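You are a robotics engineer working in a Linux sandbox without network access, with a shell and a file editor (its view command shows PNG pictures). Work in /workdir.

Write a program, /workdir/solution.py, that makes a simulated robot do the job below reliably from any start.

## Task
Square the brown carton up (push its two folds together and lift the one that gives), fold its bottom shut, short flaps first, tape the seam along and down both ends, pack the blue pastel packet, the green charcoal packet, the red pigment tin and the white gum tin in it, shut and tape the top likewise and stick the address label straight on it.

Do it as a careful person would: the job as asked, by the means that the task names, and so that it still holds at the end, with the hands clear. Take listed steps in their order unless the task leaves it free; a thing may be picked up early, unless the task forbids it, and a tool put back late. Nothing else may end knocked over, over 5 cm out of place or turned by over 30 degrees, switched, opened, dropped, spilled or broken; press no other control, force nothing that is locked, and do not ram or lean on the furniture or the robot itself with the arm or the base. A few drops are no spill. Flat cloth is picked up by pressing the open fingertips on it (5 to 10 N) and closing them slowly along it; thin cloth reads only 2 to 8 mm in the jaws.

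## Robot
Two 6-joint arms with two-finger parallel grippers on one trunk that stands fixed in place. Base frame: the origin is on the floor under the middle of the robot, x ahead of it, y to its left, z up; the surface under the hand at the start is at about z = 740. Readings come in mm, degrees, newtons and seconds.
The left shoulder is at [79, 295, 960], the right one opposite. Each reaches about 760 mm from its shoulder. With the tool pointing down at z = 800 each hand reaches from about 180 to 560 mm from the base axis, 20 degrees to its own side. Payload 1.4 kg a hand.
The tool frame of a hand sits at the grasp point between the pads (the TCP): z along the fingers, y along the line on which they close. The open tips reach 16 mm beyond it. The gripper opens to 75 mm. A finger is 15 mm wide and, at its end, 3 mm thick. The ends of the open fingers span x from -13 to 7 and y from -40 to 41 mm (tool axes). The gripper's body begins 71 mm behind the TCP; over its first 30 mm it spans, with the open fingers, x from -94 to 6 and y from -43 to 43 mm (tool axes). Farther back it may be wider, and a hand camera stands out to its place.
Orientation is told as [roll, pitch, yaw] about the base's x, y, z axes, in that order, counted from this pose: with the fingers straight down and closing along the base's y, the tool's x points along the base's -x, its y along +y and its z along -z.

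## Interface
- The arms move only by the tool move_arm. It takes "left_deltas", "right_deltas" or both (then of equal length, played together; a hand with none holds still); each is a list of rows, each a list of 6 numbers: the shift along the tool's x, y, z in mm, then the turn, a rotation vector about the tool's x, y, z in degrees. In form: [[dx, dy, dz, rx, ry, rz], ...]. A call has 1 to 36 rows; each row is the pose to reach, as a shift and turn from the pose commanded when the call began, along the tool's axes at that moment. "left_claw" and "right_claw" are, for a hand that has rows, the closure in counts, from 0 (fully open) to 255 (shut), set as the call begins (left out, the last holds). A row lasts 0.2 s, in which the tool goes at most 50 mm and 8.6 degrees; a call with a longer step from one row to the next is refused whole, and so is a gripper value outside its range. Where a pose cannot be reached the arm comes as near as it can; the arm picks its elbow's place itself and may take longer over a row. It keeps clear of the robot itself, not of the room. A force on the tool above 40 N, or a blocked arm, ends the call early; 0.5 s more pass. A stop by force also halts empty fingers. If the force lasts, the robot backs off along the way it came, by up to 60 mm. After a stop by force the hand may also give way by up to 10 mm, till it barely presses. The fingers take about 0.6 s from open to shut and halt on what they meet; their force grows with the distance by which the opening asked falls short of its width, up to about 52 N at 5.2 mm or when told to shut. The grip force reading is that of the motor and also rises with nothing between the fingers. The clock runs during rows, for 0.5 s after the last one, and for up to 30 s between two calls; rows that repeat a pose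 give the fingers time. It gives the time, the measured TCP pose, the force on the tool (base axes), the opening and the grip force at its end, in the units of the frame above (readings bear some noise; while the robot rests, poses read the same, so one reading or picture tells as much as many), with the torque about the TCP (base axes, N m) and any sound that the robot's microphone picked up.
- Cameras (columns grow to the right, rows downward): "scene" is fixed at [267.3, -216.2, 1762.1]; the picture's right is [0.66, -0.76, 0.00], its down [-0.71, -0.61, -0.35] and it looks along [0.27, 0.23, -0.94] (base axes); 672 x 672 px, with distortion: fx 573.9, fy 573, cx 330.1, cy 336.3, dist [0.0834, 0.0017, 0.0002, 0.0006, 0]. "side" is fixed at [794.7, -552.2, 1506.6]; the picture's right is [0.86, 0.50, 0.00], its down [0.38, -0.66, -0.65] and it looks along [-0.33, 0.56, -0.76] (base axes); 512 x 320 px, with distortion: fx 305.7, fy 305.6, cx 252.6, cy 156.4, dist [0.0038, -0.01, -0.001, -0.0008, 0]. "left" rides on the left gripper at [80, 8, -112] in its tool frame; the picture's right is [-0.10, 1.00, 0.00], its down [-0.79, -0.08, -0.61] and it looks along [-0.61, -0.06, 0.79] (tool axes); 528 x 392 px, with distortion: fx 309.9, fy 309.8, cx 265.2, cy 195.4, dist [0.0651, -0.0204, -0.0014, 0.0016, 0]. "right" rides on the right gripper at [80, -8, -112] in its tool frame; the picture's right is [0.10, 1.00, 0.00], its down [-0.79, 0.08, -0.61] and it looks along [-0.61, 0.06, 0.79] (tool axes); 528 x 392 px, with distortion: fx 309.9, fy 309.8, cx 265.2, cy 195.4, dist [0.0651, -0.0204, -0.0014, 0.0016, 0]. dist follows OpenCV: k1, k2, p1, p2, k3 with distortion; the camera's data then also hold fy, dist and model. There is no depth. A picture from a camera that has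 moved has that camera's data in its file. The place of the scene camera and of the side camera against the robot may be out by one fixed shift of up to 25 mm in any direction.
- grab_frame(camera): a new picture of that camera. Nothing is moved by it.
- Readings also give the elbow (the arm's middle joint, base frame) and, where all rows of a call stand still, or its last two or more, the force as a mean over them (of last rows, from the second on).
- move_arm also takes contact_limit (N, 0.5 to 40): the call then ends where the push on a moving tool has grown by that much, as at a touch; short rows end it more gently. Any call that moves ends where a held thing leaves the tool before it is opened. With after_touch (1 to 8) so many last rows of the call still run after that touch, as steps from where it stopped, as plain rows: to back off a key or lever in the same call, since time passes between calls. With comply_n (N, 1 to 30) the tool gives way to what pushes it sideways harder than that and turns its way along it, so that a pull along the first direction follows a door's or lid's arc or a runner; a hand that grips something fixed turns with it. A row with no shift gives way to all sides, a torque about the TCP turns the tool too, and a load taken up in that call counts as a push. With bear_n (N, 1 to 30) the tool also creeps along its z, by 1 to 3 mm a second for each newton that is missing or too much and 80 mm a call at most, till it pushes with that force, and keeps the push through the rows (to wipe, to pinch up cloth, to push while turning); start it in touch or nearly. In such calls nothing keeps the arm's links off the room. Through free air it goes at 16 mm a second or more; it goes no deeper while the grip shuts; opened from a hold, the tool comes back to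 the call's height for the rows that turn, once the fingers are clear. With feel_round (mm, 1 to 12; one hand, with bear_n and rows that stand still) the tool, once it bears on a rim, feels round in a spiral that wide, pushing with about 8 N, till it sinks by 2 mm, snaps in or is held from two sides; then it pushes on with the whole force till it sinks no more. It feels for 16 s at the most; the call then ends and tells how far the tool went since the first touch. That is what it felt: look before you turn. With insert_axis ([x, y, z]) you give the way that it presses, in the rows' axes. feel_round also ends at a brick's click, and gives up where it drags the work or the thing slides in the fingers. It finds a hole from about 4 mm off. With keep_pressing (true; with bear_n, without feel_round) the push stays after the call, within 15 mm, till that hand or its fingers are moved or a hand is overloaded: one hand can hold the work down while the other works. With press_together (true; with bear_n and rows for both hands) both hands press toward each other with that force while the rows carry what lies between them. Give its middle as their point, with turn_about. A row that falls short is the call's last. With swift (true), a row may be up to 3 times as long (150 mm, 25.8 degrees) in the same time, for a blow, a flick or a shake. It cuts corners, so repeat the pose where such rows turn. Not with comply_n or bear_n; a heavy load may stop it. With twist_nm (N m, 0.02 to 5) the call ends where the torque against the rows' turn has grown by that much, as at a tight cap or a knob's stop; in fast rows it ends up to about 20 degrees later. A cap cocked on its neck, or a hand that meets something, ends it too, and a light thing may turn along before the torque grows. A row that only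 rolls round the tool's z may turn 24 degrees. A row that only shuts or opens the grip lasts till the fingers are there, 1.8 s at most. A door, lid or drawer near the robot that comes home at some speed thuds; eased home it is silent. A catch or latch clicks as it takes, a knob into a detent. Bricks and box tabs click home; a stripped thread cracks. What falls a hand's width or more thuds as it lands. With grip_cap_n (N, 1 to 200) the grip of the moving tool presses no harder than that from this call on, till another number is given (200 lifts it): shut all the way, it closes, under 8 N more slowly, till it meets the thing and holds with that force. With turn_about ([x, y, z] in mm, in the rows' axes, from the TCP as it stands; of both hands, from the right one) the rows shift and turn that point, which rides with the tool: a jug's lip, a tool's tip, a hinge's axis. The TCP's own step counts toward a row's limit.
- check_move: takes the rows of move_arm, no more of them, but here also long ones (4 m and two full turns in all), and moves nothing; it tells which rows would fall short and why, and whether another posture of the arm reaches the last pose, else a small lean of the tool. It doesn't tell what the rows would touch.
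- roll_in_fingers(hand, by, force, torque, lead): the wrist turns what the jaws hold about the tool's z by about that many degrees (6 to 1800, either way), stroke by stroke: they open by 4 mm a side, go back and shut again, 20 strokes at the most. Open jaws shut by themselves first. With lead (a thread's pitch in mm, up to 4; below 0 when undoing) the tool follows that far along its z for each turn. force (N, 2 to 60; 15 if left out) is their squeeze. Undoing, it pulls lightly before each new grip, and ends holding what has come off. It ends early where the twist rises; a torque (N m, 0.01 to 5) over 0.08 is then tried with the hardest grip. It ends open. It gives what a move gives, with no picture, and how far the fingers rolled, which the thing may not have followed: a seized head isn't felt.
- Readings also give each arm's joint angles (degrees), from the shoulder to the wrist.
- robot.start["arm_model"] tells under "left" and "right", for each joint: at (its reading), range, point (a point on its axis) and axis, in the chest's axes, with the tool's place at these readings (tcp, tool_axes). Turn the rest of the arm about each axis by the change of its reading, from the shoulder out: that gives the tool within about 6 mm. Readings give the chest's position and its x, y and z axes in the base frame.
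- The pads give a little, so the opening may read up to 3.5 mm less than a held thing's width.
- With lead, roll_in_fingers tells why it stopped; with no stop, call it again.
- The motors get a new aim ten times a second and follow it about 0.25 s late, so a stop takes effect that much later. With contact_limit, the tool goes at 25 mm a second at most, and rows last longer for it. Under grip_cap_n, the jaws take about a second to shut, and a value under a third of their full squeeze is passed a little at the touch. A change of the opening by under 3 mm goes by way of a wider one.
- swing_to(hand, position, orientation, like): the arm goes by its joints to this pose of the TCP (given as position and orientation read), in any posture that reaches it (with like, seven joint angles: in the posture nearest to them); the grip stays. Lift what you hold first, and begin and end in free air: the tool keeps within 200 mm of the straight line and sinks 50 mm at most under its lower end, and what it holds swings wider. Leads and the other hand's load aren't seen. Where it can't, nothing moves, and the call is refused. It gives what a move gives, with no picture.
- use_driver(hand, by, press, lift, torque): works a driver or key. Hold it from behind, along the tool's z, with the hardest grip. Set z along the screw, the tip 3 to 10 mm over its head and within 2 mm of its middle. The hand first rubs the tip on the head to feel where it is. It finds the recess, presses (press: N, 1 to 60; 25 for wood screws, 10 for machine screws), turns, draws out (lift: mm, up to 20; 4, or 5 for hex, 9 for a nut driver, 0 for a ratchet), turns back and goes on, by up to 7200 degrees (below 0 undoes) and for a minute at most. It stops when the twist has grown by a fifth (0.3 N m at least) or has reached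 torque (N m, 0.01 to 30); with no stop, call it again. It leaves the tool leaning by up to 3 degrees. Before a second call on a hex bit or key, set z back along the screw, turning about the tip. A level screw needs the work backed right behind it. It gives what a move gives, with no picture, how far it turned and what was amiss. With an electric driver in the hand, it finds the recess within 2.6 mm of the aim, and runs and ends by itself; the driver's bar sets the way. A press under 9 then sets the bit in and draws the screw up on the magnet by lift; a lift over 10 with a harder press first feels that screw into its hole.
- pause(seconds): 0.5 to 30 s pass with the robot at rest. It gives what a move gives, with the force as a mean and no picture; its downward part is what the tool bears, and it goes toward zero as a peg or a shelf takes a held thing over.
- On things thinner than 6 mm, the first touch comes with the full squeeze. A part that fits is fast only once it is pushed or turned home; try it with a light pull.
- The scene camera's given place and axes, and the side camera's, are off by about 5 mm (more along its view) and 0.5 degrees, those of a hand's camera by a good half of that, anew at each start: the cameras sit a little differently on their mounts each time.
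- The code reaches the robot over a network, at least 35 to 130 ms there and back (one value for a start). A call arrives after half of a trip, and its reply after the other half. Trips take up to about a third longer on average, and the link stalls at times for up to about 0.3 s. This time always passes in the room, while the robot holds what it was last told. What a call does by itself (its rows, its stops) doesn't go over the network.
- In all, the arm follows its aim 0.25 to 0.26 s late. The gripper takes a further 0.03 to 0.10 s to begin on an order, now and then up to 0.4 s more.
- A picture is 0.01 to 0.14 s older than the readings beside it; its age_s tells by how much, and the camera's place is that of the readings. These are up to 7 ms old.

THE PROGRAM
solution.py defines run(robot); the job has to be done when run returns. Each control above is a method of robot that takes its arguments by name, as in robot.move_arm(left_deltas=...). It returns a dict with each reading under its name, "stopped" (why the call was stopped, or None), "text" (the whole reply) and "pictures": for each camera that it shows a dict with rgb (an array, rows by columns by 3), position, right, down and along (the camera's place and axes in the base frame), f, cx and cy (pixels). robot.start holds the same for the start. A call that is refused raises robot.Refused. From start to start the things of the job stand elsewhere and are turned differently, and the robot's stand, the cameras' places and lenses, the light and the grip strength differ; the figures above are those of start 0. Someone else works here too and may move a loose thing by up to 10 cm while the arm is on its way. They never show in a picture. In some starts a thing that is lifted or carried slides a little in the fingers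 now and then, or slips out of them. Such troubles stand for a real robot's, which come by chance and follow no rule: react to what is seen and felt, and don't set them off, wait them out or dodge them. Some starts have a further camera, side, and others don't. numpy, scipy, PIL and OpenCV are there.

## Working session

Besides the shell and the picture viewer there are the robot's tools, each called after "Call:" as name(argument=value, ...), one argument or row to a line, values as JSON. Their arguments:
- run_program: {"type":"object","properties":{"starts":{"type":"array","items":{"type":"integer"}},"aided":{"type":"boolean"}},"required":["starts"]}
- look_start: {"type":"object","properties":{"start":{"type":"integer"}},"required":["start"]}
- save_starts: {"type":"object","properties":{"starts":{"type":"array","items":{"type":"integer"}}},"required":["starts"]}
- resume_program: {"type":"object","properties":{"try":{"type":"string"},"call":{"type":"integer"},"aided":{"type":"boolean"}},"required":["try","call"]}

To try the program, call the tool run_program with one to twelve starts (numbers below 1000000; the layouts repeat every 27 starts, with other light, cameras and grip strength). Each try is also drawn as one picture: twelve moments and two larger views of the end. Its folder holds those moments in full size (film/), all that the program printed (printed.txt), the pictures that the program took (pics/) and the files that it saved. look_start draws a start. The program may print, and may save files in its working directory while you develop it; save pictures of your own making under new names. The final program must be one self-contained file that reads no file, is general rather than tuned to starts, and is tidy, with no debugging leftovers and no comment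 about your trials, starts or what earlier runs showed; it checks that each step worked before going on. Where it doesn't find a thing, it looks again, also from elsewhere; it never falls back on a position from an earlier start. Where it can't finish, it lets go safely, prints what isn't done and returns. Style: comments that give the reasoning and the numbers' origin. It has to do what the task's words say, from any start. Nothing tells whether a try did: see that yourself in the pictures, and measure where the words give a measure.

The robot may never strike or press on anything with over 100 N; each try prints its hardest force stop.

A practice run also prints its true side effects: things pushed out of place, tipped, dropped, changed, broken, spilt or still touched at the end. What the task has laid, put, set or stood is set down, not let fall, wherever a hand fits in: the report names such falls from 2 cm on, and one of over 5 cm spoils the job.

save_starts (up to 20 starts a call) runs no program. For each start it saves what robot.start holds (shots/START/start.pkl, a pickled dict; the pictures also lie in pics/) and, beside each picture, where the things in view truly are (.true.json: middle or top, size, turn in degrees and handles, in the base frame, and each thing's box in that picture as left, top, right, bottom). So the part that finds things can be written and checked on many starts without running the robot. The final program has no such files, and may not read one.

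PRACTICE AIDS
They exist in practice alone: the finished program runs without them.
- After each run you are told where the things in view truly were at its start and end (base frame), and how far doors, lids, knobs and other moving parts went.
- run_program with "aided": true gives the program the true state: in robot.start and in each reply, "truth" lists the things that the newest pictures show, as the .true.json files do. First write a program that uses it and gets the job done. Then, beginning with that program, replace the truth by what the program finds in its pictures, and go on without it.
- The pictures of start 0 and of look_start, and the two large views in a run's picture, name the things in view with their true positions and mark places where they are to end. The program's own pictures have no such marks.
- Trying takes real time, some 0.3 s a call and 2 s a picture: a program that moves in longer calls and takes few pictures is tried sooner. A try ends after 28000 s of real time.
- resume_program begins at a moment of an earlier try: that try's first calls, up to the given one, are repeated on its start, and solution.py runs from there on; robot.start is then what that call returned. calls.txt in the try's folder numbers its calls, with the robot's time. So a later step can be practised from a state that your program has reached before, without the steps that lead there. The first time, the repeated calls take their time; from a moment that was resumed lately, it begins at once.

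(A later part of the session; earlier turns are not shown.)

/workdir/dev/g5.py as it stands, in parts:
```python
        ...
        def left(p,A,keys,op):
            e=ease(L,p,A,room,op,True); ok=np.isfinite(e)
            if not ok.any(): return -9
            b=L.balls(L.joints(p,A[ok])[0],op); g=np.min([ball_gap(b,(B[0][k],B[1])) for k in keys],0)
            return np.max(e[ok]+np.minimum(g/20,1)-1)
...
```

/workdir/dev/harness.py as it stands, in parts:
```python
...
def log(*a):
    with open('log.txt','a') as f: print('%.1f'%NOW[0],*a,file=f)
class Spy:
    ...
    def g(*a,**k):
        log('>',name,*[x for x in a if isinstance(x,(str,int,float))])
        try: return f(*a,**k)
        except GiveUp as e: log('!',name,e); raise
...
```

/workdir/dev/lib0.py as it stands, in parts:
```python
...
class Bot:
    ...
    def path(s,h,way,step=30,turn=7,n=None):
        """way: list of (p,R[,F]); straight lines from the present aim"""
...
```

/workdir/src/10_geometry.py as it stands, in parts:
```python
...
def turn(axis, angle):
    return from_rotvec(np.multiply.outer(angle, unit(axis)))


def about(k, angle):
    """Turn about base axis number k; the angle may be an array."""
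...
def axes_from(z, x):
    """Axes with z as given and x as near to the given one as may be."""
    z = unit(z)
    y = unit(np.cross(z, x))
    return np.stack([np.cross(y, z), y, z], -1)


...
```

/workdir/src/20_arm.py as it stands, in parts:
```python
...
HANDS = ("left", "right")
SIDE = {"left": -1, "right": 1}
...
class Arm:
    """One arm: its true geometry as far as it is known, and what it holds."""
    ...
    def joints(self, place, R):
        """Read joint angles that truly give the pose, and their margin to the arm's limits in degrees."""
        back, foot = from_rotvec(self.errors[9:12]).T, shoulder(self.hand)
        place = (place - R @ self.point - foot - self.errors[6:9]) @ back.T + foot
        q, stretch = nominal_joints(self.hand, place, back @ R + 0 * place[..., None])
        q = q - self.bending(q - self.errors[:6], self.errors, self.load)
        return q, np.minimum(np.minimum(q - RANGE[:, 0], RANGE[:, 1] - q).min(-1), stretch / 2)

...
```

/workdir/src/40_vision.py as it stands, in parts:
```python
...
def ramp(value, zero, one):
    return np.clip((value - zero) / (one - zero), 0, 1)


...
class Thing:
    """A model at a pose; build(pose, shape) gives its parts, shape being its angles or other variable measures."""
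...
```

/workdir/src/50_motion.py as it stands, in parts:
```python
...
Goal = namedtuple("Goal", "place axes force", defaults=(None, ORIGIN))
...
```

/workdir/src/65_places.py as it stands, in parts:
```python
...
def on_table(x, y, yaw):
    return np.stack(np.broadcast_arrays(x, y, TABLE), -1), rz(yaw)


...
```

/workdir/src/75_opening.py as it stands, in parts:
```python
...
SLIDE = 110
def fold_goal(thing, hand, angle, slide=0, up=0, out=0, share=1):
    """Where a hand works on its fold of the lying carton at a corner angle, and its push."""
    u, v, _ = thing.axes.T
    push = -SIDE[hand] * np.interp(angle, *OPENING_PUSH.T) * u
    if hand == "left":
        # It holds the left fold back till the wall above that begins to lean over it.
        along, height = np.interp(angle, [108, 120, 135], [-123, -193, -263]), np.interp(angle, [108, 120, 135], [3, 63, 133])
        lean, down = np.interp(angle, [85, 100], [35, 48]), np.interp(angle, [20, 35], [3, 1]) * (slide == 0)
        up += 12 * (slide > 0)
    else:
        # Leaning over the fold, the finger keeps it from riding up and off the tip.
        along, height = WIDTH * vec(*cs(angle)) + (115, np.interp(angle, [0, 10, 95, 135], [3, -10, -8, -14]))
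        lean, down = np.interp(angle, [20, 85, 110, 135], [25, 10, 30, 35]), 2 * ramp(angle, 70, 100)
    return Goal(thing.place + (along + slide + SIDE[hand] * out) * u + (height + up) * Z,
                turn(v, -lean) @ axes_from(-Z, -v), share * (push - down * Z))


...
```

Call:
run_program(
  starts=[0,1,2,3],
  aided=true,
)

```text
start 0: the program ran to its end; ended at 389 s after 181 calls; force stops 0; side effects: none; picture: runs/056_start0/film.png
truly, at the start (base frame, mm): brown carton middle [450.0, -11.0, 742.0], turned -94.0 degrees; blue pastel packet middle [522.0, 183.0, 752.0], turned 84.0 degrees; brown carton inside top [405.0, -9.0, 828.0], turned -94.0 degrees; green charcoal packet middle [449.0, 226.0, 751.0], turned -95.0 degrees; red pigment tin middle [548.0, 316.0, 761.0], turned -129.0 degrees; white gum tin middle [680.0, 86.0, 758.0], turned 86.0 degrees; address label middle [644.0, 208.0, 815.0], turned -85.0 degrees; brown carton front bottom flap middle [356.0, -5.0, 742.0], turned to 0.0 degrees (shut 90.0, open 0.0); brown carton back bottom flap middle [345.0, -175.0, 752.0], turned to 0.0 degrees (shut 90.0, open 0.0); brown carton left bottom flap middle [362.0, 29.0, 749.0], turned to 0.0 degrees (shut 90.0, open 0.0); brown carton back wall middle [439.0, -181.0, 752.0], turned to 178.0 degrees (shut 90.0, open 0.0); brown carton left wall middle [452.0, 24.0, 749.0], turned to 2.0 degrees (shut 90.0, open 0.0); brown carton front top flap middle [543.0, -17.0, 742.0], turned to 0.0 degrees (shut 90.0, open 0.0); brown carton left top flap middle [542.0, 18.0, 749.0], turned to 0.0 degrees (shut 90.0, open 0.0); brown carton back top flap middle [532.0, -187.0, 752.0], turned to 0.0 degrees (shut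 90.0, open 0.0); label feeder middle [670.0, 210.0, 777.0], turned -85.0 degrees
truly, at the end (base frame, mm): brown carton middle [472.0, 30.0, 742.0], turned -106.0 degrees; blue pastel packet middle [341.0, 508.0, 752.0], turned -179.0 degrees; brown carton inside top [429.0, 43.0, 828.0], turned -106.0 degrees; green charcoal packet middle [453.0, 472.0, 751.0], turned -89.0 degrees; red pigment tin middle [484.0, 352.0, 761.0], turned -143.0 degrees; white gum tin middle [374.0, 408.0, 758.0], turned 177.0 degrees; address label middle [644.0, 208.0, 815.0], turned -85.0 degrees; red tape gun middle [474.0, -436.0, 769.0], turned 10.0 degrees; brown carton right wall middle [417.0, -157.0, 785.0], turned to 30.0 degrees (shut 90.0, open 0.0); brown carton right top flap middle [503.0, -182.0, 784.0], turned to -0.0 degrees (shut 90.0, open 0.0); brown carton back wall middle [430.0, -111.0, 831.0], turned to 150.0 degrees (shut 90.0, open 0.0); brown carton back top flap middle [520.0, -138.0, 830.0], turned to 0.2 degrees (shut 90.0, open 0.0); brown carton right bottom flap middle [331.0, -131.0, 784.0], turned to -0.0 degrees (shut 90.0, open 0.0); brown carton back bottom flap middle [340.0, -85.0, 831.0], turned to 0.0 degrees (shut 90.0, open 0.0)
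truly, parts that move: brown carton front bottom flap turns from 90 (shut) to 0 (open) degrees: 0 at the start, 0 to 0.6 on the way, 0.6 at the end; brown carton back bottom flap turns from 90 (shut) to 0 (open) degrees: 0 at the start, 0 to 0 on the way, 0 at the end; brown carton left bottom flap turns from 90 (shut) to 0 (open) degrees: 0 at the start, 0 to 0 on the way, 0 at the end; brown carton back wall turns from 90 (shut) to 0 (open) degrees: 178 at the start, 58 to 178 on the way, 150 at the end; brown carton left wall turns from 90 (shut) to 0 (open) degrees: 2 at the start, 2 to 122 on the way, 30 at the end; brown carton front top flap turns from 90 (shut) to 0 (open) degrees: 0 at the start, 0 to 0.1 on the way, 0.1 at the end; brown carton left top flap turns from 90 (shut) to 0 (open) degrees: 0 at the start, 0 to 3.4 on the way, 1 at the end; brown carton back top flap turns from 90 (shut) to 0 (open) degrees: 0 at the start, -0.1 to 0.2 on the way, 0.2 at the end
the right hand cannot reach [ 438. -132.  855.]; trying again
the carton was not found; trying again
the carton was not found; trying again
FAILED at 388.5 <run_path>.GiveUp: the carton was not found

start 1: the program ran to its end; ended at 688 s after 357 calls; force stops 0; side effects: none; picture: runs/056_start1/film.png
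truly, at the start (base frame, mm): blue pastel packet middle [464.0, 185.0, 752.0], turned -95.0 degrees; brown carton inside top [460.0, -115.0, 828.0], turned -90.0 degrees; green charcoal packet middle [363.0, 136.0, 751.0], turned -60.0 degrees; red pigment tin middle [548.0, 47.0, 761.0], turned -84.0 degrees; white gum tin middle [572.0, 182.0, 758.0], turned 19.0 degrees; address label middle [670.0, 105.0, 815.0], turned -90.0 degrees; brown carton left bottom flap middle [415.0, -80.0, 749.0], turned to 0.0 degrees (shut 90.0, open 0.0); brown carton front bottom flap middle [411.0, -115.0, 742.0], turned to 0.0 degrees (shut 90.0, open 0.0); brown carton back bottom flap middle [411.0, -285.0, 752.0], turned to 0.0 degrees (shut 90.0, open 0.0); brown carton left wall middle [505.0, -80.0, 749.0], turned to 2.0 degrees (shut 90.0, open 0.0); brown carton right bottom flap middle [415.0, -320.0, 745.0], turned to -0.0 degrees (shut 90.0, open 0.0); brown carton back wall middle [505.0, -285.0, 752.0], turned to 178.0 degrees (shut 90.0, open 0.0); brown carton right wall middle [505.0, -320.0, 745.0], turned to 2.0 degrees (shut 90.0, open 0.0); brown carton left top flap middle [595.0, -80.0, 749.0], turned to 0.0 degrees (shut 90.0, open 0.0); brown carton front top flap middle [599.0, -115.0, 742.0], turned to 0.0 degrees (shut 90.0, open 0.0); brown carton back top flap middle [599.0, -285.0, 752.0], turned to 0.0 degrees (shut 90.0, open 0.0)
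truly, at the end (base frame, mm): brown carton middle [501.0, -3.0, 792.0], turned -91.0 degrees; blue pastel packet middle [451.0, -19.0, 758.0], turned 90.0 degrees; brown carton inside top [414.0, -1.0, 748.0], turned -91.0 degrees; green charcoal packet middle [543.0, 437.0, 751.0], turned -3.0 degrees; red pigment tin middle [367.0, 387.0, 761.0], turned 6.0 degrees; white gum tin middle [500.0, 351.0, 758.0], turned 18.0 degrees; address label middle [670.0, 105.0, 815.0], turned -90.0 degrees; red tape gun middle [531.0, -598.0, 769.0], turned 29.0 degrees
truly, parts that move: brown carton left bottom flap turns from 90 (shut) to 0 (open) degrees: 0 at the start, 0 to 162.7 on the way, 94.6 at the end; brown carton front bottom flap turns from 90 (shut) to 0 (open) degrees: 0 at the start, -1.5 to 90.5 on the way, 89.6 at the end; brown carton back bottom flap turns from 90 (shut) to 0 (open) degrees: 0 at the start, -21.9 to 90.5 on the way, 90.3 at the end; brown carton left wall turns from 90 (shut) to 0 (open) degrees: 2 at the start, 2 to 135 on the way, 87.7 at the end; brown carton right bottom flap turns from 90 (shut) to 0 (open) degrees: -0 at the start, -0 to 166.3 on the way, 90 at the end; brown carton back wall turns from 90 (shut) to 0 (open) degrees: 178 at the start, 45 to 178 on the way, 92.3 at the end; brown carton right wall turns from 90 (shut) to 0 (open) degrees: 2 at the start, 2 to 135 on the way, 87.7 at the end; brown carton left top flap turns from 90 (shut) to 0 (open) degrees: 0 at the start, 0 to 2 on the way, 0.3 at the end
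the green packet was no longer in its place; trying again
FAILED at 687.7 KeyError: 'blue packet'

start 2: the program ran to its end; ended at 1150 s after 601 calls; force stops 0; side effects: none; picture: runs/056_start2/film.png
truly, at the start (base frame, mm): brown carton middle [508.0, -55.0, 742.0], turned -80.0 degrees; blue pastel packet middle [513.0, 327.0, 752.0], turned -171.0 degrees; brown carton inside top [464.0, -62.0, 828.0], turned -80.0 degrees; green charcoal packet middle [446.0, 189.0, 751.0], turned 68.0 degrees; red pigment tin middle [552.0, 238.0, 761.0], turned -94.0 degrees; white gum tin middle [530.0, 159.0, 758.0], turned 63.0 degrees; address label middle [641.0, 187.0, 815.0], turned -104.0 degrees; brown carton front bottom flap middle [415.0, -71.0, 742.0], turned to 0.0 degrees (shut 90.0, open 0.0); brown carton left bottom flap middle [413.0, -35.0, 749.0], turned to 0.0 degrees (shut 90.0, open 0.0); brown carton back bottom flap middle [444.0, -238.0, 752.0], turned to 0.0 degrees (shut 90.0, open 0.0); brown carton left wall middle [502.0, -20.0, 749.0], turned to 2.0 degrees (shut 90.0, open 0.0); brown carton right bottom flap middle [454.0, -272.0, 745.0], turned to -0.0 degrees (shut 90.0, open 0.0); brown carton back wall middle [537.0, -222.0, 752.0], turned to 178.0 degrees (shut 90.0, open 0.0); brown carton right wall middle [543.0, -257.0, 745.0], turned to 2.0 degrees (shut 90.0, open 0.0); brown carton left top flap middle [591.0, -5.0, 749.0], turned to 0.0 degrees (shut 90.0, open 0.0); brown carton front top flap middle [600.0, -39.0, 742.0], turned to 0.0 degrees (shut 90.0, open 0.0)
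truly, at the end (base frame, mm): brown carton middle [542.0, 0.0, 792.0], turned -43.0 degrees; blue pastel packet middle [515.0, -48.0, 759.0], turned 138.0 degrees; brown carton inside top [483.0, -63.0, 748.0], turned -43.0 degrees; green charcoal packet middle [472.0, -93.0, 758.0], turned -42.0 degrees; red pigment tin middle [510.0, -44.0, 792.0], turned -139.0 degrees; white gum tin middle [463.0, -87.0, 787.0], turned 21.0 degrees; address label middle [458.0, -94.0, 845.0], turned -132.0 degrees; brown carton back top flap middle [458.0, -100.0, 843.0], turned to 90.4 degrees (shut 90.0, open 0.0); brown carton right top flap middle [542.0, -120.0, 833.0], turned to 98.7 degrees (shut 90.0, open 0.0); brown carton front top flap middle [512.0, -31.0, 843.0], turned to 89.5 degrees (shut 90.0, open 0.0); brown carton back wall middle [428.0, -131.0, 792.0], turned to 92.3 degrees (shut 90.0, open 0.0); brown carton right wall middle [574.0, -148.0, 792.0], turned to 87.7 degrees (shut 90.0, open 0.0); brown carton left top flap middle [428.0, -10.0, 833.0], turned to 98.6 degrees (shut 90.0, open 0.0); brown carton right bottom flap middle [542.0, -120.0, 745.0], turned to 89.7 degrees (shut 90.0, open 0.0); brown carton back bottom flap middle [458.0, -100.0, 742.0], turned to 90.0 degrees (shut 90.0, open 0.0); brown carton front bottom flap middle [512.0, -31.0, 742.0], turned to 90.0 degrees (shut 90.0, open 0.0)
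truly, parts that move: brown carton front bottom flap turns from 90 (shut) to 0 (open) degrees: 0 at the start, -2.6 to 90.4 on the way, 90 at the end; brown carton left bottom flap turns from 90 (shut) to 0 (open) degrees: 0 at the start, 0 to 160.7 on the way, 89.7 at the end; brown carton back bottom flap turns from 90 (shut) to 0 (open) degrees: 0 at the start, -22.5 to 90.5 on the way, 90 at the end; brown carton left wall turns from 90 (shut) to 0 (open) degrees: 2 at the start, 2 to 135 on the way, 87.7 at the end; brown carton right bottom flap turns from 90 (shut) to 0 (open) degrees: -0 at the start, -0 to 164.3 on the way, 89.7 at the end; brown carton back wall turns from 90 (shut) to 0 (open) degrees: 178 at the start, 45 to 178 on the way, 92.3 at the end; brown carton right wall turns from 90 (shut) to 0 (open) degrees: 2 at the start, 2 to 135 on the way, 87.7 at the end; brown carton left top flap turns from 90 (shut) to 0 (open) degrees: 0 at the start, 0 to 163.9 on the way, 98.6 at the end
the blue packet is not in the fingers; trying again

start 3: the program ran to its end; ended at 1153 s after 619 calls; force stops 0; side effects: none; picture: runs/056_start3/film.png
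truly, at the start (base frame, mm): brown carton middle [459.0, -98.0, 742.0], turned -93.0 degrees; blue pastel packet middle [471.0, 99.0, 752.0], turned 3.0 degrees; brown carton inside top [415.0, -96.0, 828.0], turned -93.0 degrees; green charcoal packet middle [336.0, 248.0, 751.0], turned -19.0 degrees; red pigment tin middle [568.0, 267.0, 761.0], turned 103.0 degrees; white gum tin middle [444.0, 240.0, 758.0], turned 175.0 degrees; address label middle [620.0, 155.0, 815.0], turned -90.0 degrees; brown carton left bottom flap middle [371.0, -59.0, 749.0], turned to 0.0 degrees (shut 90.0, open 0.0); brown carton front bottom flap middle [365.0, -94.0, 742.0], turned to 0.0 degrees (shut 90.0, open 0.0); brown carton back bottom flap middle [357.0, -263.0, 752.0], turned to 0.0 degrees (shut 90.0, open 0.0); brown carton left wall middle [461.0, -63.0, 749.0], turned to 2.0 degrees (shut 90.0, open 0.0); brown carton right bottom flap middle [359.0, -298.0, 745.0], turned to -0.0 degrees (shut 90.0, open 0.0); brown carton back wall middle [451.0, -268.0, 752.0], turned to 178.0 degrees (shut 90.0, open 0.0); brown carton right wall middle [449.0, -303.0, 745.0], turned to 2.0 degrees (shut 90.0, open 0.0); brown carton left top flap middle [551.0, -67.0, 749.0], turned to 0.0 degrees (shut 90.0, open 0.0); brown carton front top flap middle [553.0, -103.0, 742.0], turned to 0.0 degrees (shut 90.0, open 0.0)
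truly, at the end (base frame, mm): brown carton middle [525.0, -66.0, 792.0], turned -52.0 degrees; blue pastel packet middle [491.0, -113.0, 758.0], turned -50.0 degrees; brown carton inside top [456.0, -119.0, 748.0], turned -52.0 degrees; green charcoal packet middle [443.0, -146.0, 758.0], turned -54.0 degrees; red pigment tin middle [481.0, -98.0, 790.0], turned 50.0 degrees; white gum tin middle [433.0, -142.0, 787.0], turned 122.0 degrees; address label middle [429.0, -142.0, 845.0], turned -141.0 degrees; brown carton right top flap middle [505.0, -185.0, 834.0], turned to 97.2 degrees (shut 90.0, open 0.0); brown carton back top flap middle [426.0, -151.0, 843.0], turned to 90.2 degrees (shut 90.0, open 0.0); brown carton front top flap middle [490.0, -93.0, 843.0], turned to 90.3 degrees (shut 90.0, open 0.0); brown carton right wall middle [533.0, -218.0, 792.0], turned to 87.7 degrees (shut 90.0, open 0.0); brown carton back wall middle [391.0, -178.0, 792.0], turned to 92.3 degrees (shut 90.0, open 0.0); brown carton left top flap middle [411.0, -58.0, 832.0], turned to 100.0 degrees (shut 90.0, open 0.0); brown carton back bottom flap middle [426.0, -151.0, 742.0], turned to 90.0 degrees (shut 90.0, open 0.0); brown carton front bottom flap middle [490.0, -93.0, 742.0], turned to 90.0 degrees (shut 90.0, open 0.0); brown carton left wall middle [383.0, -26.0, 792.0], turned to 87.7 degrees (shut 90.0, open 0.0)
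truly, parts that move: brown carton left bottom flap turns from 90 (shut) to 0 (open) degrees: 0 at the start, 0 to 163.6 on the way, 89.7 at the end; brown carton front bottom flap turns from 90 (shut) to 0 (open) degrees: 0 at the start, -1.8 to 90.5 on the way, 90 at the end; brown carton back bottom flap turns from 90 (shut) to 0 (open) degrees: 0 at the start, -22.4 to 90.5 on the way, 90 at the end; brown carton left wall turns from 90 (shut) to 0 (open) degrees: 2 at the start, 2 to 135 on the way, 87.7 at the end; brown carton right bottom flap turns from 90 (shut) to 0 (open) degrees: -0 at the start, -0 to 165.7 on the way, 89.7 at the end; brown carton back wall turns from 90 (shut) to 0 (open) degrees: 178 at the start, 45 to 178 on the way, 92.3 at the end; brown carton right wall turns from 90 (shut) to 0 (open) degrees: 2 at the start, 2 to 135 on the way, 87.7 at the end; brown carton left top flap turns from 90 (shut) to 0 (open) degrees: 0 at the start, 0 to 166.1 on the way, 100 at the end
```

```bash
cd /workdir; for k in 2 3; do tail -4 runs/056_start$k/log.txt | cut -c1-150; done; cat > dev/last.py <<'E'
import sys,glob,cv2,numpy as np
# last.py RUN:n[:skip] ...  last n hand pictures of each run
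ims=[]
for a in sys.argv[1:]:
    r,n,*sk=a.split(':'); sk=int(sk[0]) if sk else 0
    f=sorted([x for x in glob.glob(f'/workdir/runs/{r}*/pics/*') if x.endswith(('left.png','right.png','left.jpg','right.jpg'))],key=lambda x:int(x.split('/')[-1].split('_')[0]))
    f=f[len(f)-int(n)-sk:len(f)-sk]
    for x in f: i=cv2.resize(cv2.imread(x)[:310],(440,258),interpolation=cv2.INTER_AREA); cv2.putText(i,x.split('/')[-1][:-4],(3,14),0,.5,(0,255,255),1); ims.append(i)
c=min(3,len(ims)); ims+=[0*ims[0]]*(-len(ims)%c); cv2.imwrite('/workdir/v/a.png',np.vstack([np.hstack(ims[i:i+c]) for i in range(0,len(ims),c)]))
E
ls runs/056_start2/pics | tail -4; ls runs/056_start2/pics | wc -l; rm v/a.png; python dev/last.py 056_start2:3 056_start3:3
```

```text
1149.9 fit 2 share 0.96 [456.4 -94.3 848. ] -131.6 moved [ 0.9 -0.3  0. ] 
1149.9 == checkpoint 13
1149.9 stick the label on | c 485,-65,792 hd -42 up 0,100,0 bbf=90 btf=90 fbf=90 ftf=90 ltf=99 rbf=90 rtf=99 rw=88
1149.9 ('label', '-1,-39,53', 'yaw', -90, 'tilt', 0, [844.0, 845.0], 0)
1153.3 fit 2 share 0.96 [ 435.5 -146.6  848. ] -142.0 moved [1.5 1.5 0. ] 
1153.3 == checkpoint 13
1153.3 stick the label on | c 458,-122,792 hd -52 up 0,100,0 bbf=90 btf=90 fbf=90 ftf=90 ltf=100 lw=88 rtf=97 rw=88
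1153.3 ('label', '-2,-35,53', 'yaw', -89, 'tilt', 0, [845.0, 845.0], 0)
649_right.json
649_right.png
650_scene.json
650_scene.png
208
```

View /workdir/v/a.png

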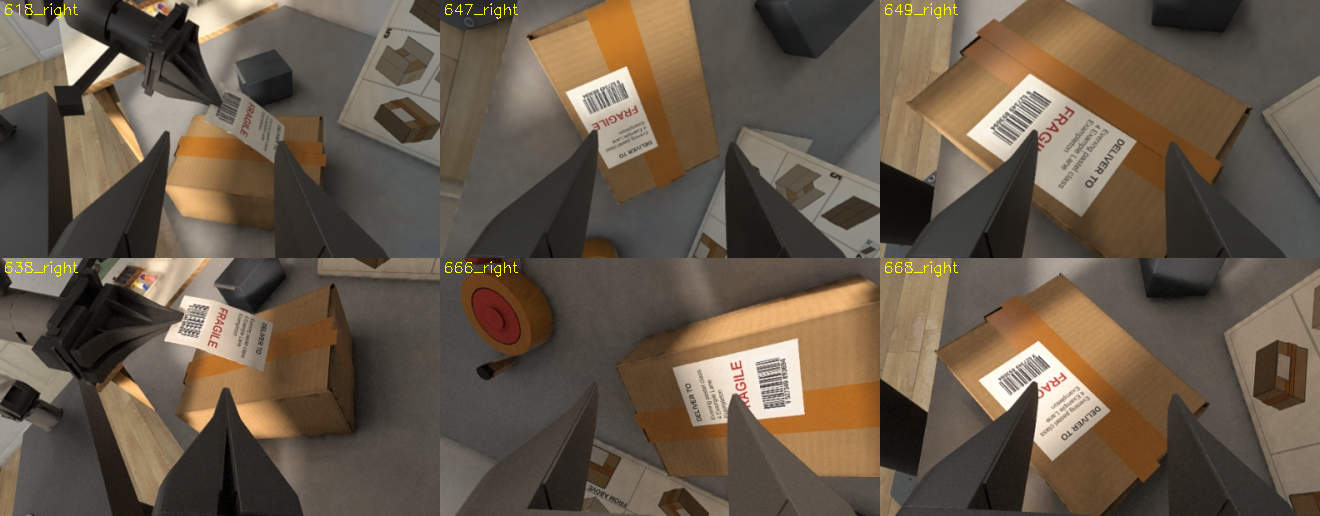

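```bash
cd /workdir && cat > lg.sh <<'E'
#!/bin/bash
# lg.sh RUN_start from to [width]
awk -v a=$2 -v b=$3 '$1+0>=a && $1+0<=b' runs/$1*/log.txt | sed -E 's/ +\]/]/g;s/\[ +/[/g;s/  +/ /g;s/\. / /g;s/\.\]/]/g' | grep -v checkpoint | cut -c1-${4:-140}
E
chmod +x lg.sh; ./lg.sh 056_start0 190 300; grep -n -B4 -A6 '!' runs/056_start2/log.txt | cut -c1-130;  grep -B3 -A3 '!' runs/056_start1/log.txt | cut -c1-130
```

```text
202.7 ! press_open the right hand cannot reach [438 -132 855]
202.7 > let_go
212.4 > press_open 142
216.3 fit 2 share 0.20 [447.5 -14.5 740] -97.7 moved [0.9 3.9 0] [2 0 0 0 0 0 0 0 0]
219.6 fit 3 share 0.28 [503.2 -25.5 740] -96.8 moved [1.2 10.5 0] [2 0 0 0 0 0 0 0 0]
219.6 fit 3 share 0.27 [490.5 -33.3 740] -103.4 moved [28.5 -9.3 0] [2 0 0 0 0 0 0 0 0]
219.6 fit 3 share 0.00 [586 -88 740] -150.0 moved [0 0 0] [2 0 0 0 0 0 0 0 0]
228.1 fit 4 share 0.27 [491.7 -33.4 740] -103.4 moved [25.7 -9.4 0] [2 0 0 0 0 0 0 0 0]
228.1 fit 4 share 0.00 [534 -16 740] -86.0 moved [0 0 0] [2 0 0 0 0 0 0 0 0]
228.1 fit 4 share 0.00 [426 -180 740] -30.0 moved [0 0 0] [2 0 0 0 0 0 0 0 0]
237.4 fit 5 share 0.26 [493.5 -28.1 740] -103.2 moved [19.5 -24.1 0] [2 0 0 0 0 0 0 0 0]
237.4 fit 5 share 0.00 [438 16 740] -30.0 moved [0 0 0] [2 0 0 0 0 0 0 0 0]
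237.4 fit 5 share 0.00 [482 36 740] -102.0 moved [0 0 0] [2 0 0 0 0 0 0 0 0]
243.8 fit 6 share 0.24 [493.5 -28.1 740] -103.2 moved [19.5 -24.1 0] [2 0 0 0 0 0 0 0 0]
243.8 fit 6 share 0.00 [438 16 740] -30.0 moved [0 0 0] [2 0 0 0 0 0 0 0 0]
243.8 fit 6 share 0.00 [482 36 740] -102.0 moved [0 0 0] [2 0 0 0 0 0 0 0 0]
253.8 fit 7 share 0.22 [493.4 -27 740] -103.1 moved [19.4 -27 0] [2 0 0 0 0 0 0 0 0]
253.8 fit 7 share 0.00 [482 40 740] -102.0 moved [0 0 0] [2 0 0 0 0 0 0 0 0]
253.8 fit 7 share 0.00 [434 12 740] -30.0 moved [0 0 0] [2 0 0 0 0 0 0 0 0]
261.7 fit 8 share 0.21 [493.4 -27 740] -103.1 moved [19.4 -27 0] [2 0 0 0 0 0 0 0 0]
261.7 fit 8 share 0.00 [482 40 740] -102.0 moved [0 0 0] [2 0 0 0 0 0 0 0 0]
261.7 fit 8 share 0.00 [434 12 740] -30.0 moved [0 0 0] [2 0 0 0 0 0 0 0 0]
261.7 ! press_open the carton was not found
261.7 > let_go
274.6 > press_open 142
278.4 fit 2 share 0.00 [446.6 -18.4 740] -94.3 moved [0 0 0] [2 0 0 0 0 0 0 0 0]
281.6 fit 3 share 0.00 [490 72 740] -106.0 moved [0 0 0] [2 0 0 0 0 0 0 0 0]
281.6 fit 3 share 0.22 [473.2 21.9 740] -103.8 moved [-4.8 -10.1 0] [2 0 0 0 0 0 0 0 0]
281.6 fit 3 share 0.00 [438 40 740] -86.0 moved [0 0 0] [2 0 0 0 0 0 0 0 0]
291.1 fit 4 share 0.19 [498.4 26.6 740] -107.2 moved [16.4 -9.4 0] [2 0 0 0 0 0 0 0 0]
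291.1 fit 4 share 0.00 [490 76 740] -106.0 moved [0 0 0] [2 0 0 0 0 0 0 0 0]
291.1 fit 4 share 0.00 [442 32 740] -30.0 moved [0 0 0] [2 0 0 0 0 0 0 0 0]
296.1 fit 5 share 0.21 [473.2 21.9 740] -103.8 moved [-4.8 -10.1 0] [2 0 0 0 0 0 0 0 0]
296.1 fit 5 share 0.00 [438 32 740] -30.0 moved [0 0 0] [2 0 0 0 0 0 0 0 0]
296.1 fit 5 share 0.00 [490 72 740] -106.0 moved [0 0 0] [2 0 0 0 0 0 0 0 0]
69-572.1 == checkpoint 07
70-572.1 turn the carton over | c 403,5,792 hd -91 up 0,100,0 bbf=90 lw=88 rbf=95 rw=88
71-572.1 > pack blue packet
72-577.2 fit 1 share 0.52 [508.8 334.3 740. ] 12.0 moved [-2.5  6.7  0. ] 
73:589.8 ! pack the blue packet is not in the fingers
74-589.8 > let_go
75-598.5 > pack blue packet
76-602.0 fit 1 share 0.94 [506.8 337.8 740. ] 11.7 moved [-2.   3.4  0. ] 
77-615.8 fit 1 share 0.63 [399.2   8.3 794. ] -91.4 moved [1.1 2.3 0. ] [92.2 90.  90.  90.  90.   2.  -2.   4.   0. ]
78-635.9 fit 1 share 0.88 [438.8  -0.9 746.4] -92.2 moved [ 6.7 -4.4 -0.6] 
79-635.9 > pack green packet
671.9 > pack green packet
676.4 fit 1 share 0.00 [470. 440. 740.] 180.0 moved [0. 0. 0.] 
679.0 fit 2 share 0.83 [535.4 441.3 740. ] -2.7 moved [-2.6  1.3  0. ] 
679.0 ! pack the green packet was no longer in its place
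679.0 > let_go
687.7 > pack blue packet
687.7 park:1582 < pack:2159 < pack_goods:2394 < attempt:2350 < stages:2509 < main:2512 < run:2455
```

```bash
cd /workdir && awk '$2+0>575 && $2+0<592' runs/056_start2/calls.txt | cut -c1-160; cat > dev/m1.py <<'E'
exec(open('/workdir/dev/new.py').read())
arms={h:Arm(h) for h in HANDS}
def margins(x,y,yaw):
    t=Thing(lying_carton_parts,on_table(x,y,yaw),[2]+[0]*8); out=[]
    for h in HANDS:
        G=[fold_goal(t,h,a) for a in(0,10,20,30,45,60,75,85)]+[fold_goal(t,h,a,slide=SLIDE) for a in(85,95,108,114,120,131,142)]
        q,m=arms[h].joints(np.array([g.place for g in G]),np.array([g.axes for g in G])); out.append((m.min(),m.argmin(),q[m.argmin()]))
    return out
print(margins(446,-18,-94))
for yaw in(-100,-90,-80):
    print(yaw); 
    for x in(400,440,480): print(x,' '.join('%d/%d'%tuple(o[0] for o in margins(x,y,yaw)) for y in range(-160,30,20)))
E
python dev/m1.py
```

```text
299 577.2 s move_arm
300 577.2 s grab_frame
301 578.3 s move_arm
302 579.3 s move_arm
303 580.4 s move_arm
304 581.4 s move_arm
305 583.0 s move_arm
306 588.4 s move_arm
307 589.8 s move_arm
308 590.7 s move_arm
[(np.float64(26.41017225998973), np.int64(14), array([ 4.23, 45.27, 72.84, 61.59, 41.67,  0.48])), (np.float64(-22.915921989260937), np.int64(13), array([ 31.94,  77.2 ,  13.42, 110.92, 116.86,  40.94]))]
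-100
400 12/14 18/11 24/8 29/5 31/2 29/-1 26/-5 23/-11 19/-20 16/-26
440 -3/8 2/5 7/1 12/-2 16/-6 19/-13 16/-23 14/-25 11/-26 7/-26
480 -20/-1 -14/-6 -10/-15 -5/-19 -1/-21 -3/-22 -5/-23 -7/-24 -10/-29 -12/-35
-90
400 26/19 32/16 38/13 41/10 41/6 40/2 40/-1 39/-7 38/-16 34/-22
440 10/14 16/11 21/7 26/3 31/-1 35/-7 39/-19 36/-21 32/-22 29/-22
480 -6/5 0/0 4/-5 9/-15 13/-17 17/-18 21/-18 24/-23 25/-29 22/-35
-80
400 38/19 45/18 47/17 46/15 45/12 43/8 42/4 41/-1 40/-9 40/-18
440 23/12 29/12 34/10 40/9 44/5 43/0 42/-10 41/-16 40/-17 40/-18
480 6/-7 12/-8 17/-8 22/-9 27/-11 31/-12 35/-15 39/-20 40/-27 40/-33
```

```bash
cd /workdir && python - <<'E'
p='/workdir/src/75_opening.py'; s=open(p).read()
s=s.replace('''    return Goal(thing.place + (along + slide + SIDE[hand] * out) * u + (height + up) * Z,
                turn(v, -lean) @ axes_from(-Z, -v), share * (push - down * Z))''','''    # Once it is off the table, the right hand also points away from the robot, which eases its reach.
    forward = 20 * ramp(angle, 30, 75) * (hand == "right")
    return Goal(thing.place + (along + slide + SIDE[hand] * out) * u + (height + up) * Z,
                turn(v, -lean) @ axes_from(-Z, -v) @ about(1, -forward), share * (push - down * Z))''')
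open(p,'w').write(s)
E
python dev/m1.py; python - <<'E'
exec(open('/workdir/dev/new.py').read())
t=Thing(lying_carton_parts,on_table(440,-70,-90),[2]+[0]*8); print(fold_goal(t,'right',85).axes)
E
```

```text
[(np.float64(26.41017225998973), np.int64(14), array([ 4.23, 45.27, 72.84, 61.59, 41.67,  0.48])), (np.float64(14.507109257917634), np.int64(14), array([ 39.24,  55.4 ,  59.69,  73.49, 128.55,  39.77]))]
-100
400 12/38 18/36 24/32 29/28 31/25 29/21 26/17 23/13 19/8 16/3
440 -3/37 2/34 7/30 12/26 16/22 19/18 16/13 14/9 11/3 7/-4
480 -20/32 -14/30 -10/26 -5/22 -1/18 -3/13 -5/7 -7/0 -10/-12 -12/-14
-90
400 26/43 32/42 38/41 41/38 41/35 40/31 40/27 39/22 38/18 34/13
440 10/38 16/36 21/35 26/34 31/32 35/29 39/24 36/20 32/15 29/9
480 -6/30 0/29 4/28 9/27 13/25 17/24 21/19 24/12 25/5 22/-5
-80
400 38/43 45/42 47/41 46/39 45/38 43/36 42/34 41/32 40/29 40/24
440 23/36 29/35 34/34 40/33 44/31 43/29 42/28 41/25 40/23 40/18
480 6/17 12/17 17/17 22/16 27/15 31/13 35/11 39/9 40/6 40/3
[[-0.94 -0.    0.34]
 [-0.06  0.98 -0.16]
 [-0.34 -0.17 -0.93]]
```

```bash
cd /workdir && awk '$2+0>601 && $2+0<612' runs/056_start2/calls.txt | cut -c1-60 | tr '\n' ';'; ls runs/056_start2/pics | awk -F_ '$1>=295 && $1<=325' | grep png; python - <<'E'
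import cv2,glob,numpy as np
f=[x for x in sorted(glob.glob('/workdir/runs/056_start2/pics/3[01]*left.png'))][:2]
cv2.imwrite('/workdir/v/a.png',np.hstack([cv2.imread(x) for x in f]))
E
```

```text
313 602.0 s move_arm;314 602.1 s grab_frame;315 603.1 s move_arm;316 604.8 s move_arm;317 607.5 s move_arm;318 608.9 s move_arm;319 609.9 s move_arm;299_right.png
300_scene.png
309_left.png
312_right.png
321_left.png
324_right.png
```

View /workdir/v/a.png

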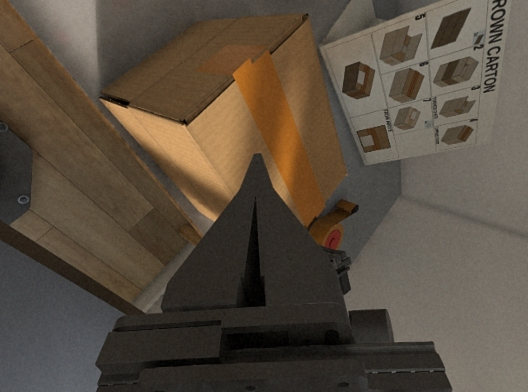

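```bash
cd /workdir && cat runs/056_start2/pics/309_left.json | tr -d ' \n' | cut -c1-400; echo; grep -c grab runs/056_start2/calls.txt; ls runs/056_start2/pics/*.png | wc -l; head -3 runs/056_start2/calls.txt; grep grab runs/056_start2/calls.txt | head -30 | awk '{printf $1" "}'; ls runs/056_start2/pics | grep png | head -34 | tr '\n' ' '
```

```text
{"position":[229.5,246.0,1154.1],"right":[0.6342,-0.3141,0.7064],"down":[-0.688,-0.6463,0.3303],"along":[0.3527,-0.6954,-0.626],"f":309.9,"cx":265.2,"cy":195.4,"fy":309.8,"dist":[0.0651,-0.0204,-0.0014,0.0016,0],"model":"radial","age_s":0.111}

100
104
1 2.6 s move_arm
2 7.0 s move_arm
3 7.0 s grab_frame
3 5 7 9 11 13 15 17 20 22 24 26 28 30 32 34 35 37 54 71 86 89 90 100 101 103 104 119 121 122 000_left.png 000_right.png 000_scene.png 000_side.png 004_right.png 006_right.png 008_right.png 011_right.png 013_right.png 015_right.png 018_right.png 020_right.png 025_left.png 027_left.png 030_left.png 032_left.png 035_left.png 037_left.png 039_left.png 042_left.png 043_scene.png 046_left.png 067_left.png 088_left.png 105_scene.png 109_left.png 110_right.png 121_left.png 122_right.png 125_left.png 126_right.png 143_left.png 145_right.png 146_scene.png 
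```

```bash
cd /workdir && cat > dev/pic.py <<'E'
import sys,glob,cv2,numpy as np,os
# pic.py RUN:t0:t1[:cams] ...  pictures between two times
ims=[]; W=int(os.environ.get('W',440))
if os.path.exists('/workdir/v/a.png'): os.remove('/workdir/v/a.png')
for a in sys.argv[1:]:
    r,t0,t1,*c=a.split(':'); d=glob.glob(f'/workdir/runs/{r}')[0]
    f=sorted([x for x in glob.glob(d+'/pics/*.png') if not x.split('/')[-1].startswith('000')],key=lambda x:int(x.split('/')[-1].split('_')[0]))
    T=[float(l.split()[1]) for l in open(d+'/calls.txt') if 'grab' in l][-len(f):]
    for x,t in zip(f,T):
        if float(t0)<=t<=float(t1) and x.split('_')[-1][0] in (c[0] if c else 'lr'):
            i=cv2.imread(x); i=cv2.resize(i[:320] if 'scene' not in x else i[130:537],(W,W*320//528),interpolation=cv2.INTER_AREA); cv2.putText(i,'%.0f %s'%(t,x.split('_')[-1][0]),(3,14),0,.5,(0,255,255),1); ims.append(i)
ims=ims[:12]; c=min(1320//W,len(ims)); ims+=[0*ims[0]]*(-len(ims)%c); cv2.imwrite('/workdir/v/a.png',np.vstack([np.hstack(ims[i:i+c]) for i in range(0,len(ims),c)]))
E
python dev/pic.py 056_start2:576:603
```

```text
(no output)
```

View /workdir/v/a.png

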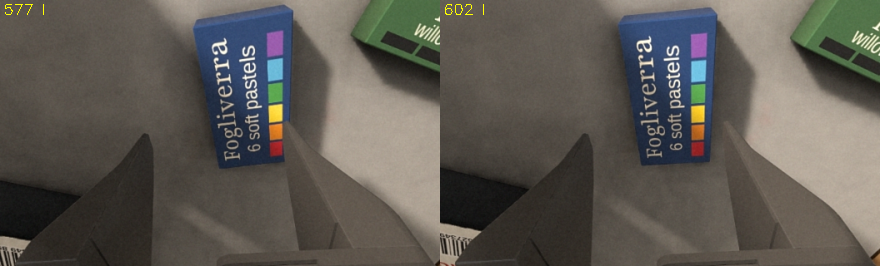

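```bash
cd /workdir && cat src/45_finding*
```

```text
# ---------------------------------------------------------------- finding things on the table

# The table as a plan of square cells; rows run along x, columns along y.
CELL = 4.0
PLAN = np.stack(np.meshgrid(np.arange(110, 950, CELL), np.arange(-760, 600, CELL), [0.0], indexing="ij"), -1)[:, :, 0]


def corners_of(part):
    return part.pose[0] + part.shape.corners @ part.pose[1].T


def colour_plan(eyes, views, colour, height, known=()):
    """How far the views agree, from 0 to 1, that each cell has the colour; known parts are looked past."""
    total, count = 0, 0.5
    for view in views:
        camera = eyes.camera(view)
        covered = np.zeros(view.free.shape, np.float32)
        for part in known:
            corners, depths = view.project(camera, corners_of(part))
            if depths.min() > 20:
                cv2.fillConvexPoly(covered, cv2.convexHull(corners.astype(np.int32)), 1)
        pixels, depth = view.project(camera, PLAN + height * Z)
        seen = view.shows(pixels, depth) & (view.sample(covered, pixels) == 0)
        total = total + seen * likeness(colour, view.sample(view.image, pixels))
        count = count + seen
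    return (total / count).astype(np.float32)


def table_edges(eyes, views):
    """x of the table's front edge and y of its left one: where the plan turns grey along most of a line."""
    grey = colour_plan(eyes, views, "grey", TABLE)
    xs, ys = PLAN[:, 0, 0], PLAN[0, :, 1]
    step = np.r_[-np.linspace(0.2, 1, 8), np.linspace(1, 0.2, 8)]
    front = xs[np.correlate(grey[xs < 500][:, np.abs(ys + 100) < 500].mean(1), step).argmax() + 8] - CELL / 2
    near = (xs > front + 20) & (xs < 540)
    return front, ys[ys > 350][np.correlate(grey[near][:, ys > 350].mean(0), step).argmin() + 8] - CELL / 2


def candidates(eyes, views, thing, yaws, edges, known):
    """Poses at which the thing's footprint has its colours and the band round it has not, the best first."""
    scores = np.zeros((len(yaws), *PLAN.shape[:2]), np.float32)
    for colour in sorted({part.colour for part in thing.parts()} - {None, "pale"}):
        pieces = [corners_of(part) - thing.place for part in thing.parts() if part.colour == colour]
        corners = np.vstack(pieces)
        # A white thing shows best by its lit top, the others by their sides.
        height = corners[:, 2].max() if colour == "white" else corners[:, 2].mean()
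        plan = colour_plan(eyes, views, colour, thing.place[2] + height, known)
        # The floor tells nothing: it is as brown as a carton that juts out over it.
        plan[(PLAN[..., 0] < edges[0]) | (PLAN[..., 1] > edges[1])] = 0.5 * (colour == "brown")
        half = int(norm(corners).max() / CELL) + 6
        for score, yaw in zip(scores, yaws):
            inside = np.zeros((2 * half + 1,) * 2, np.float32)
            for piece in pieces:
                cells = (piece @ rz(yaw).T)[:, 1::-1] / CELL + half
                cv2.fillConvexPoly(inside, cv2.convexHull((16 * cells).astype(np.int32)), 1, shift=4)
            band = cv2.dilate(inside, np.ones((9, 9))) - inside
            score += cv2.filter2D(plan, -1, inside / inside.sum() - band / band.sum(), borderType=cv2.BORDER_REPLICATE)
    for _ in range(3):
        k, i, j = np.unravel_index(scores.argmax(), scores.shape)
        yield Thing(thing.build, (PLAN[i, j] + thing.place[2] * Z, rz(yaws[k]) @ thing.axes), thing.shape), scores.max()
        scores[:, norm(PLAN - PLAN[i, j]) < 40] = -1
```

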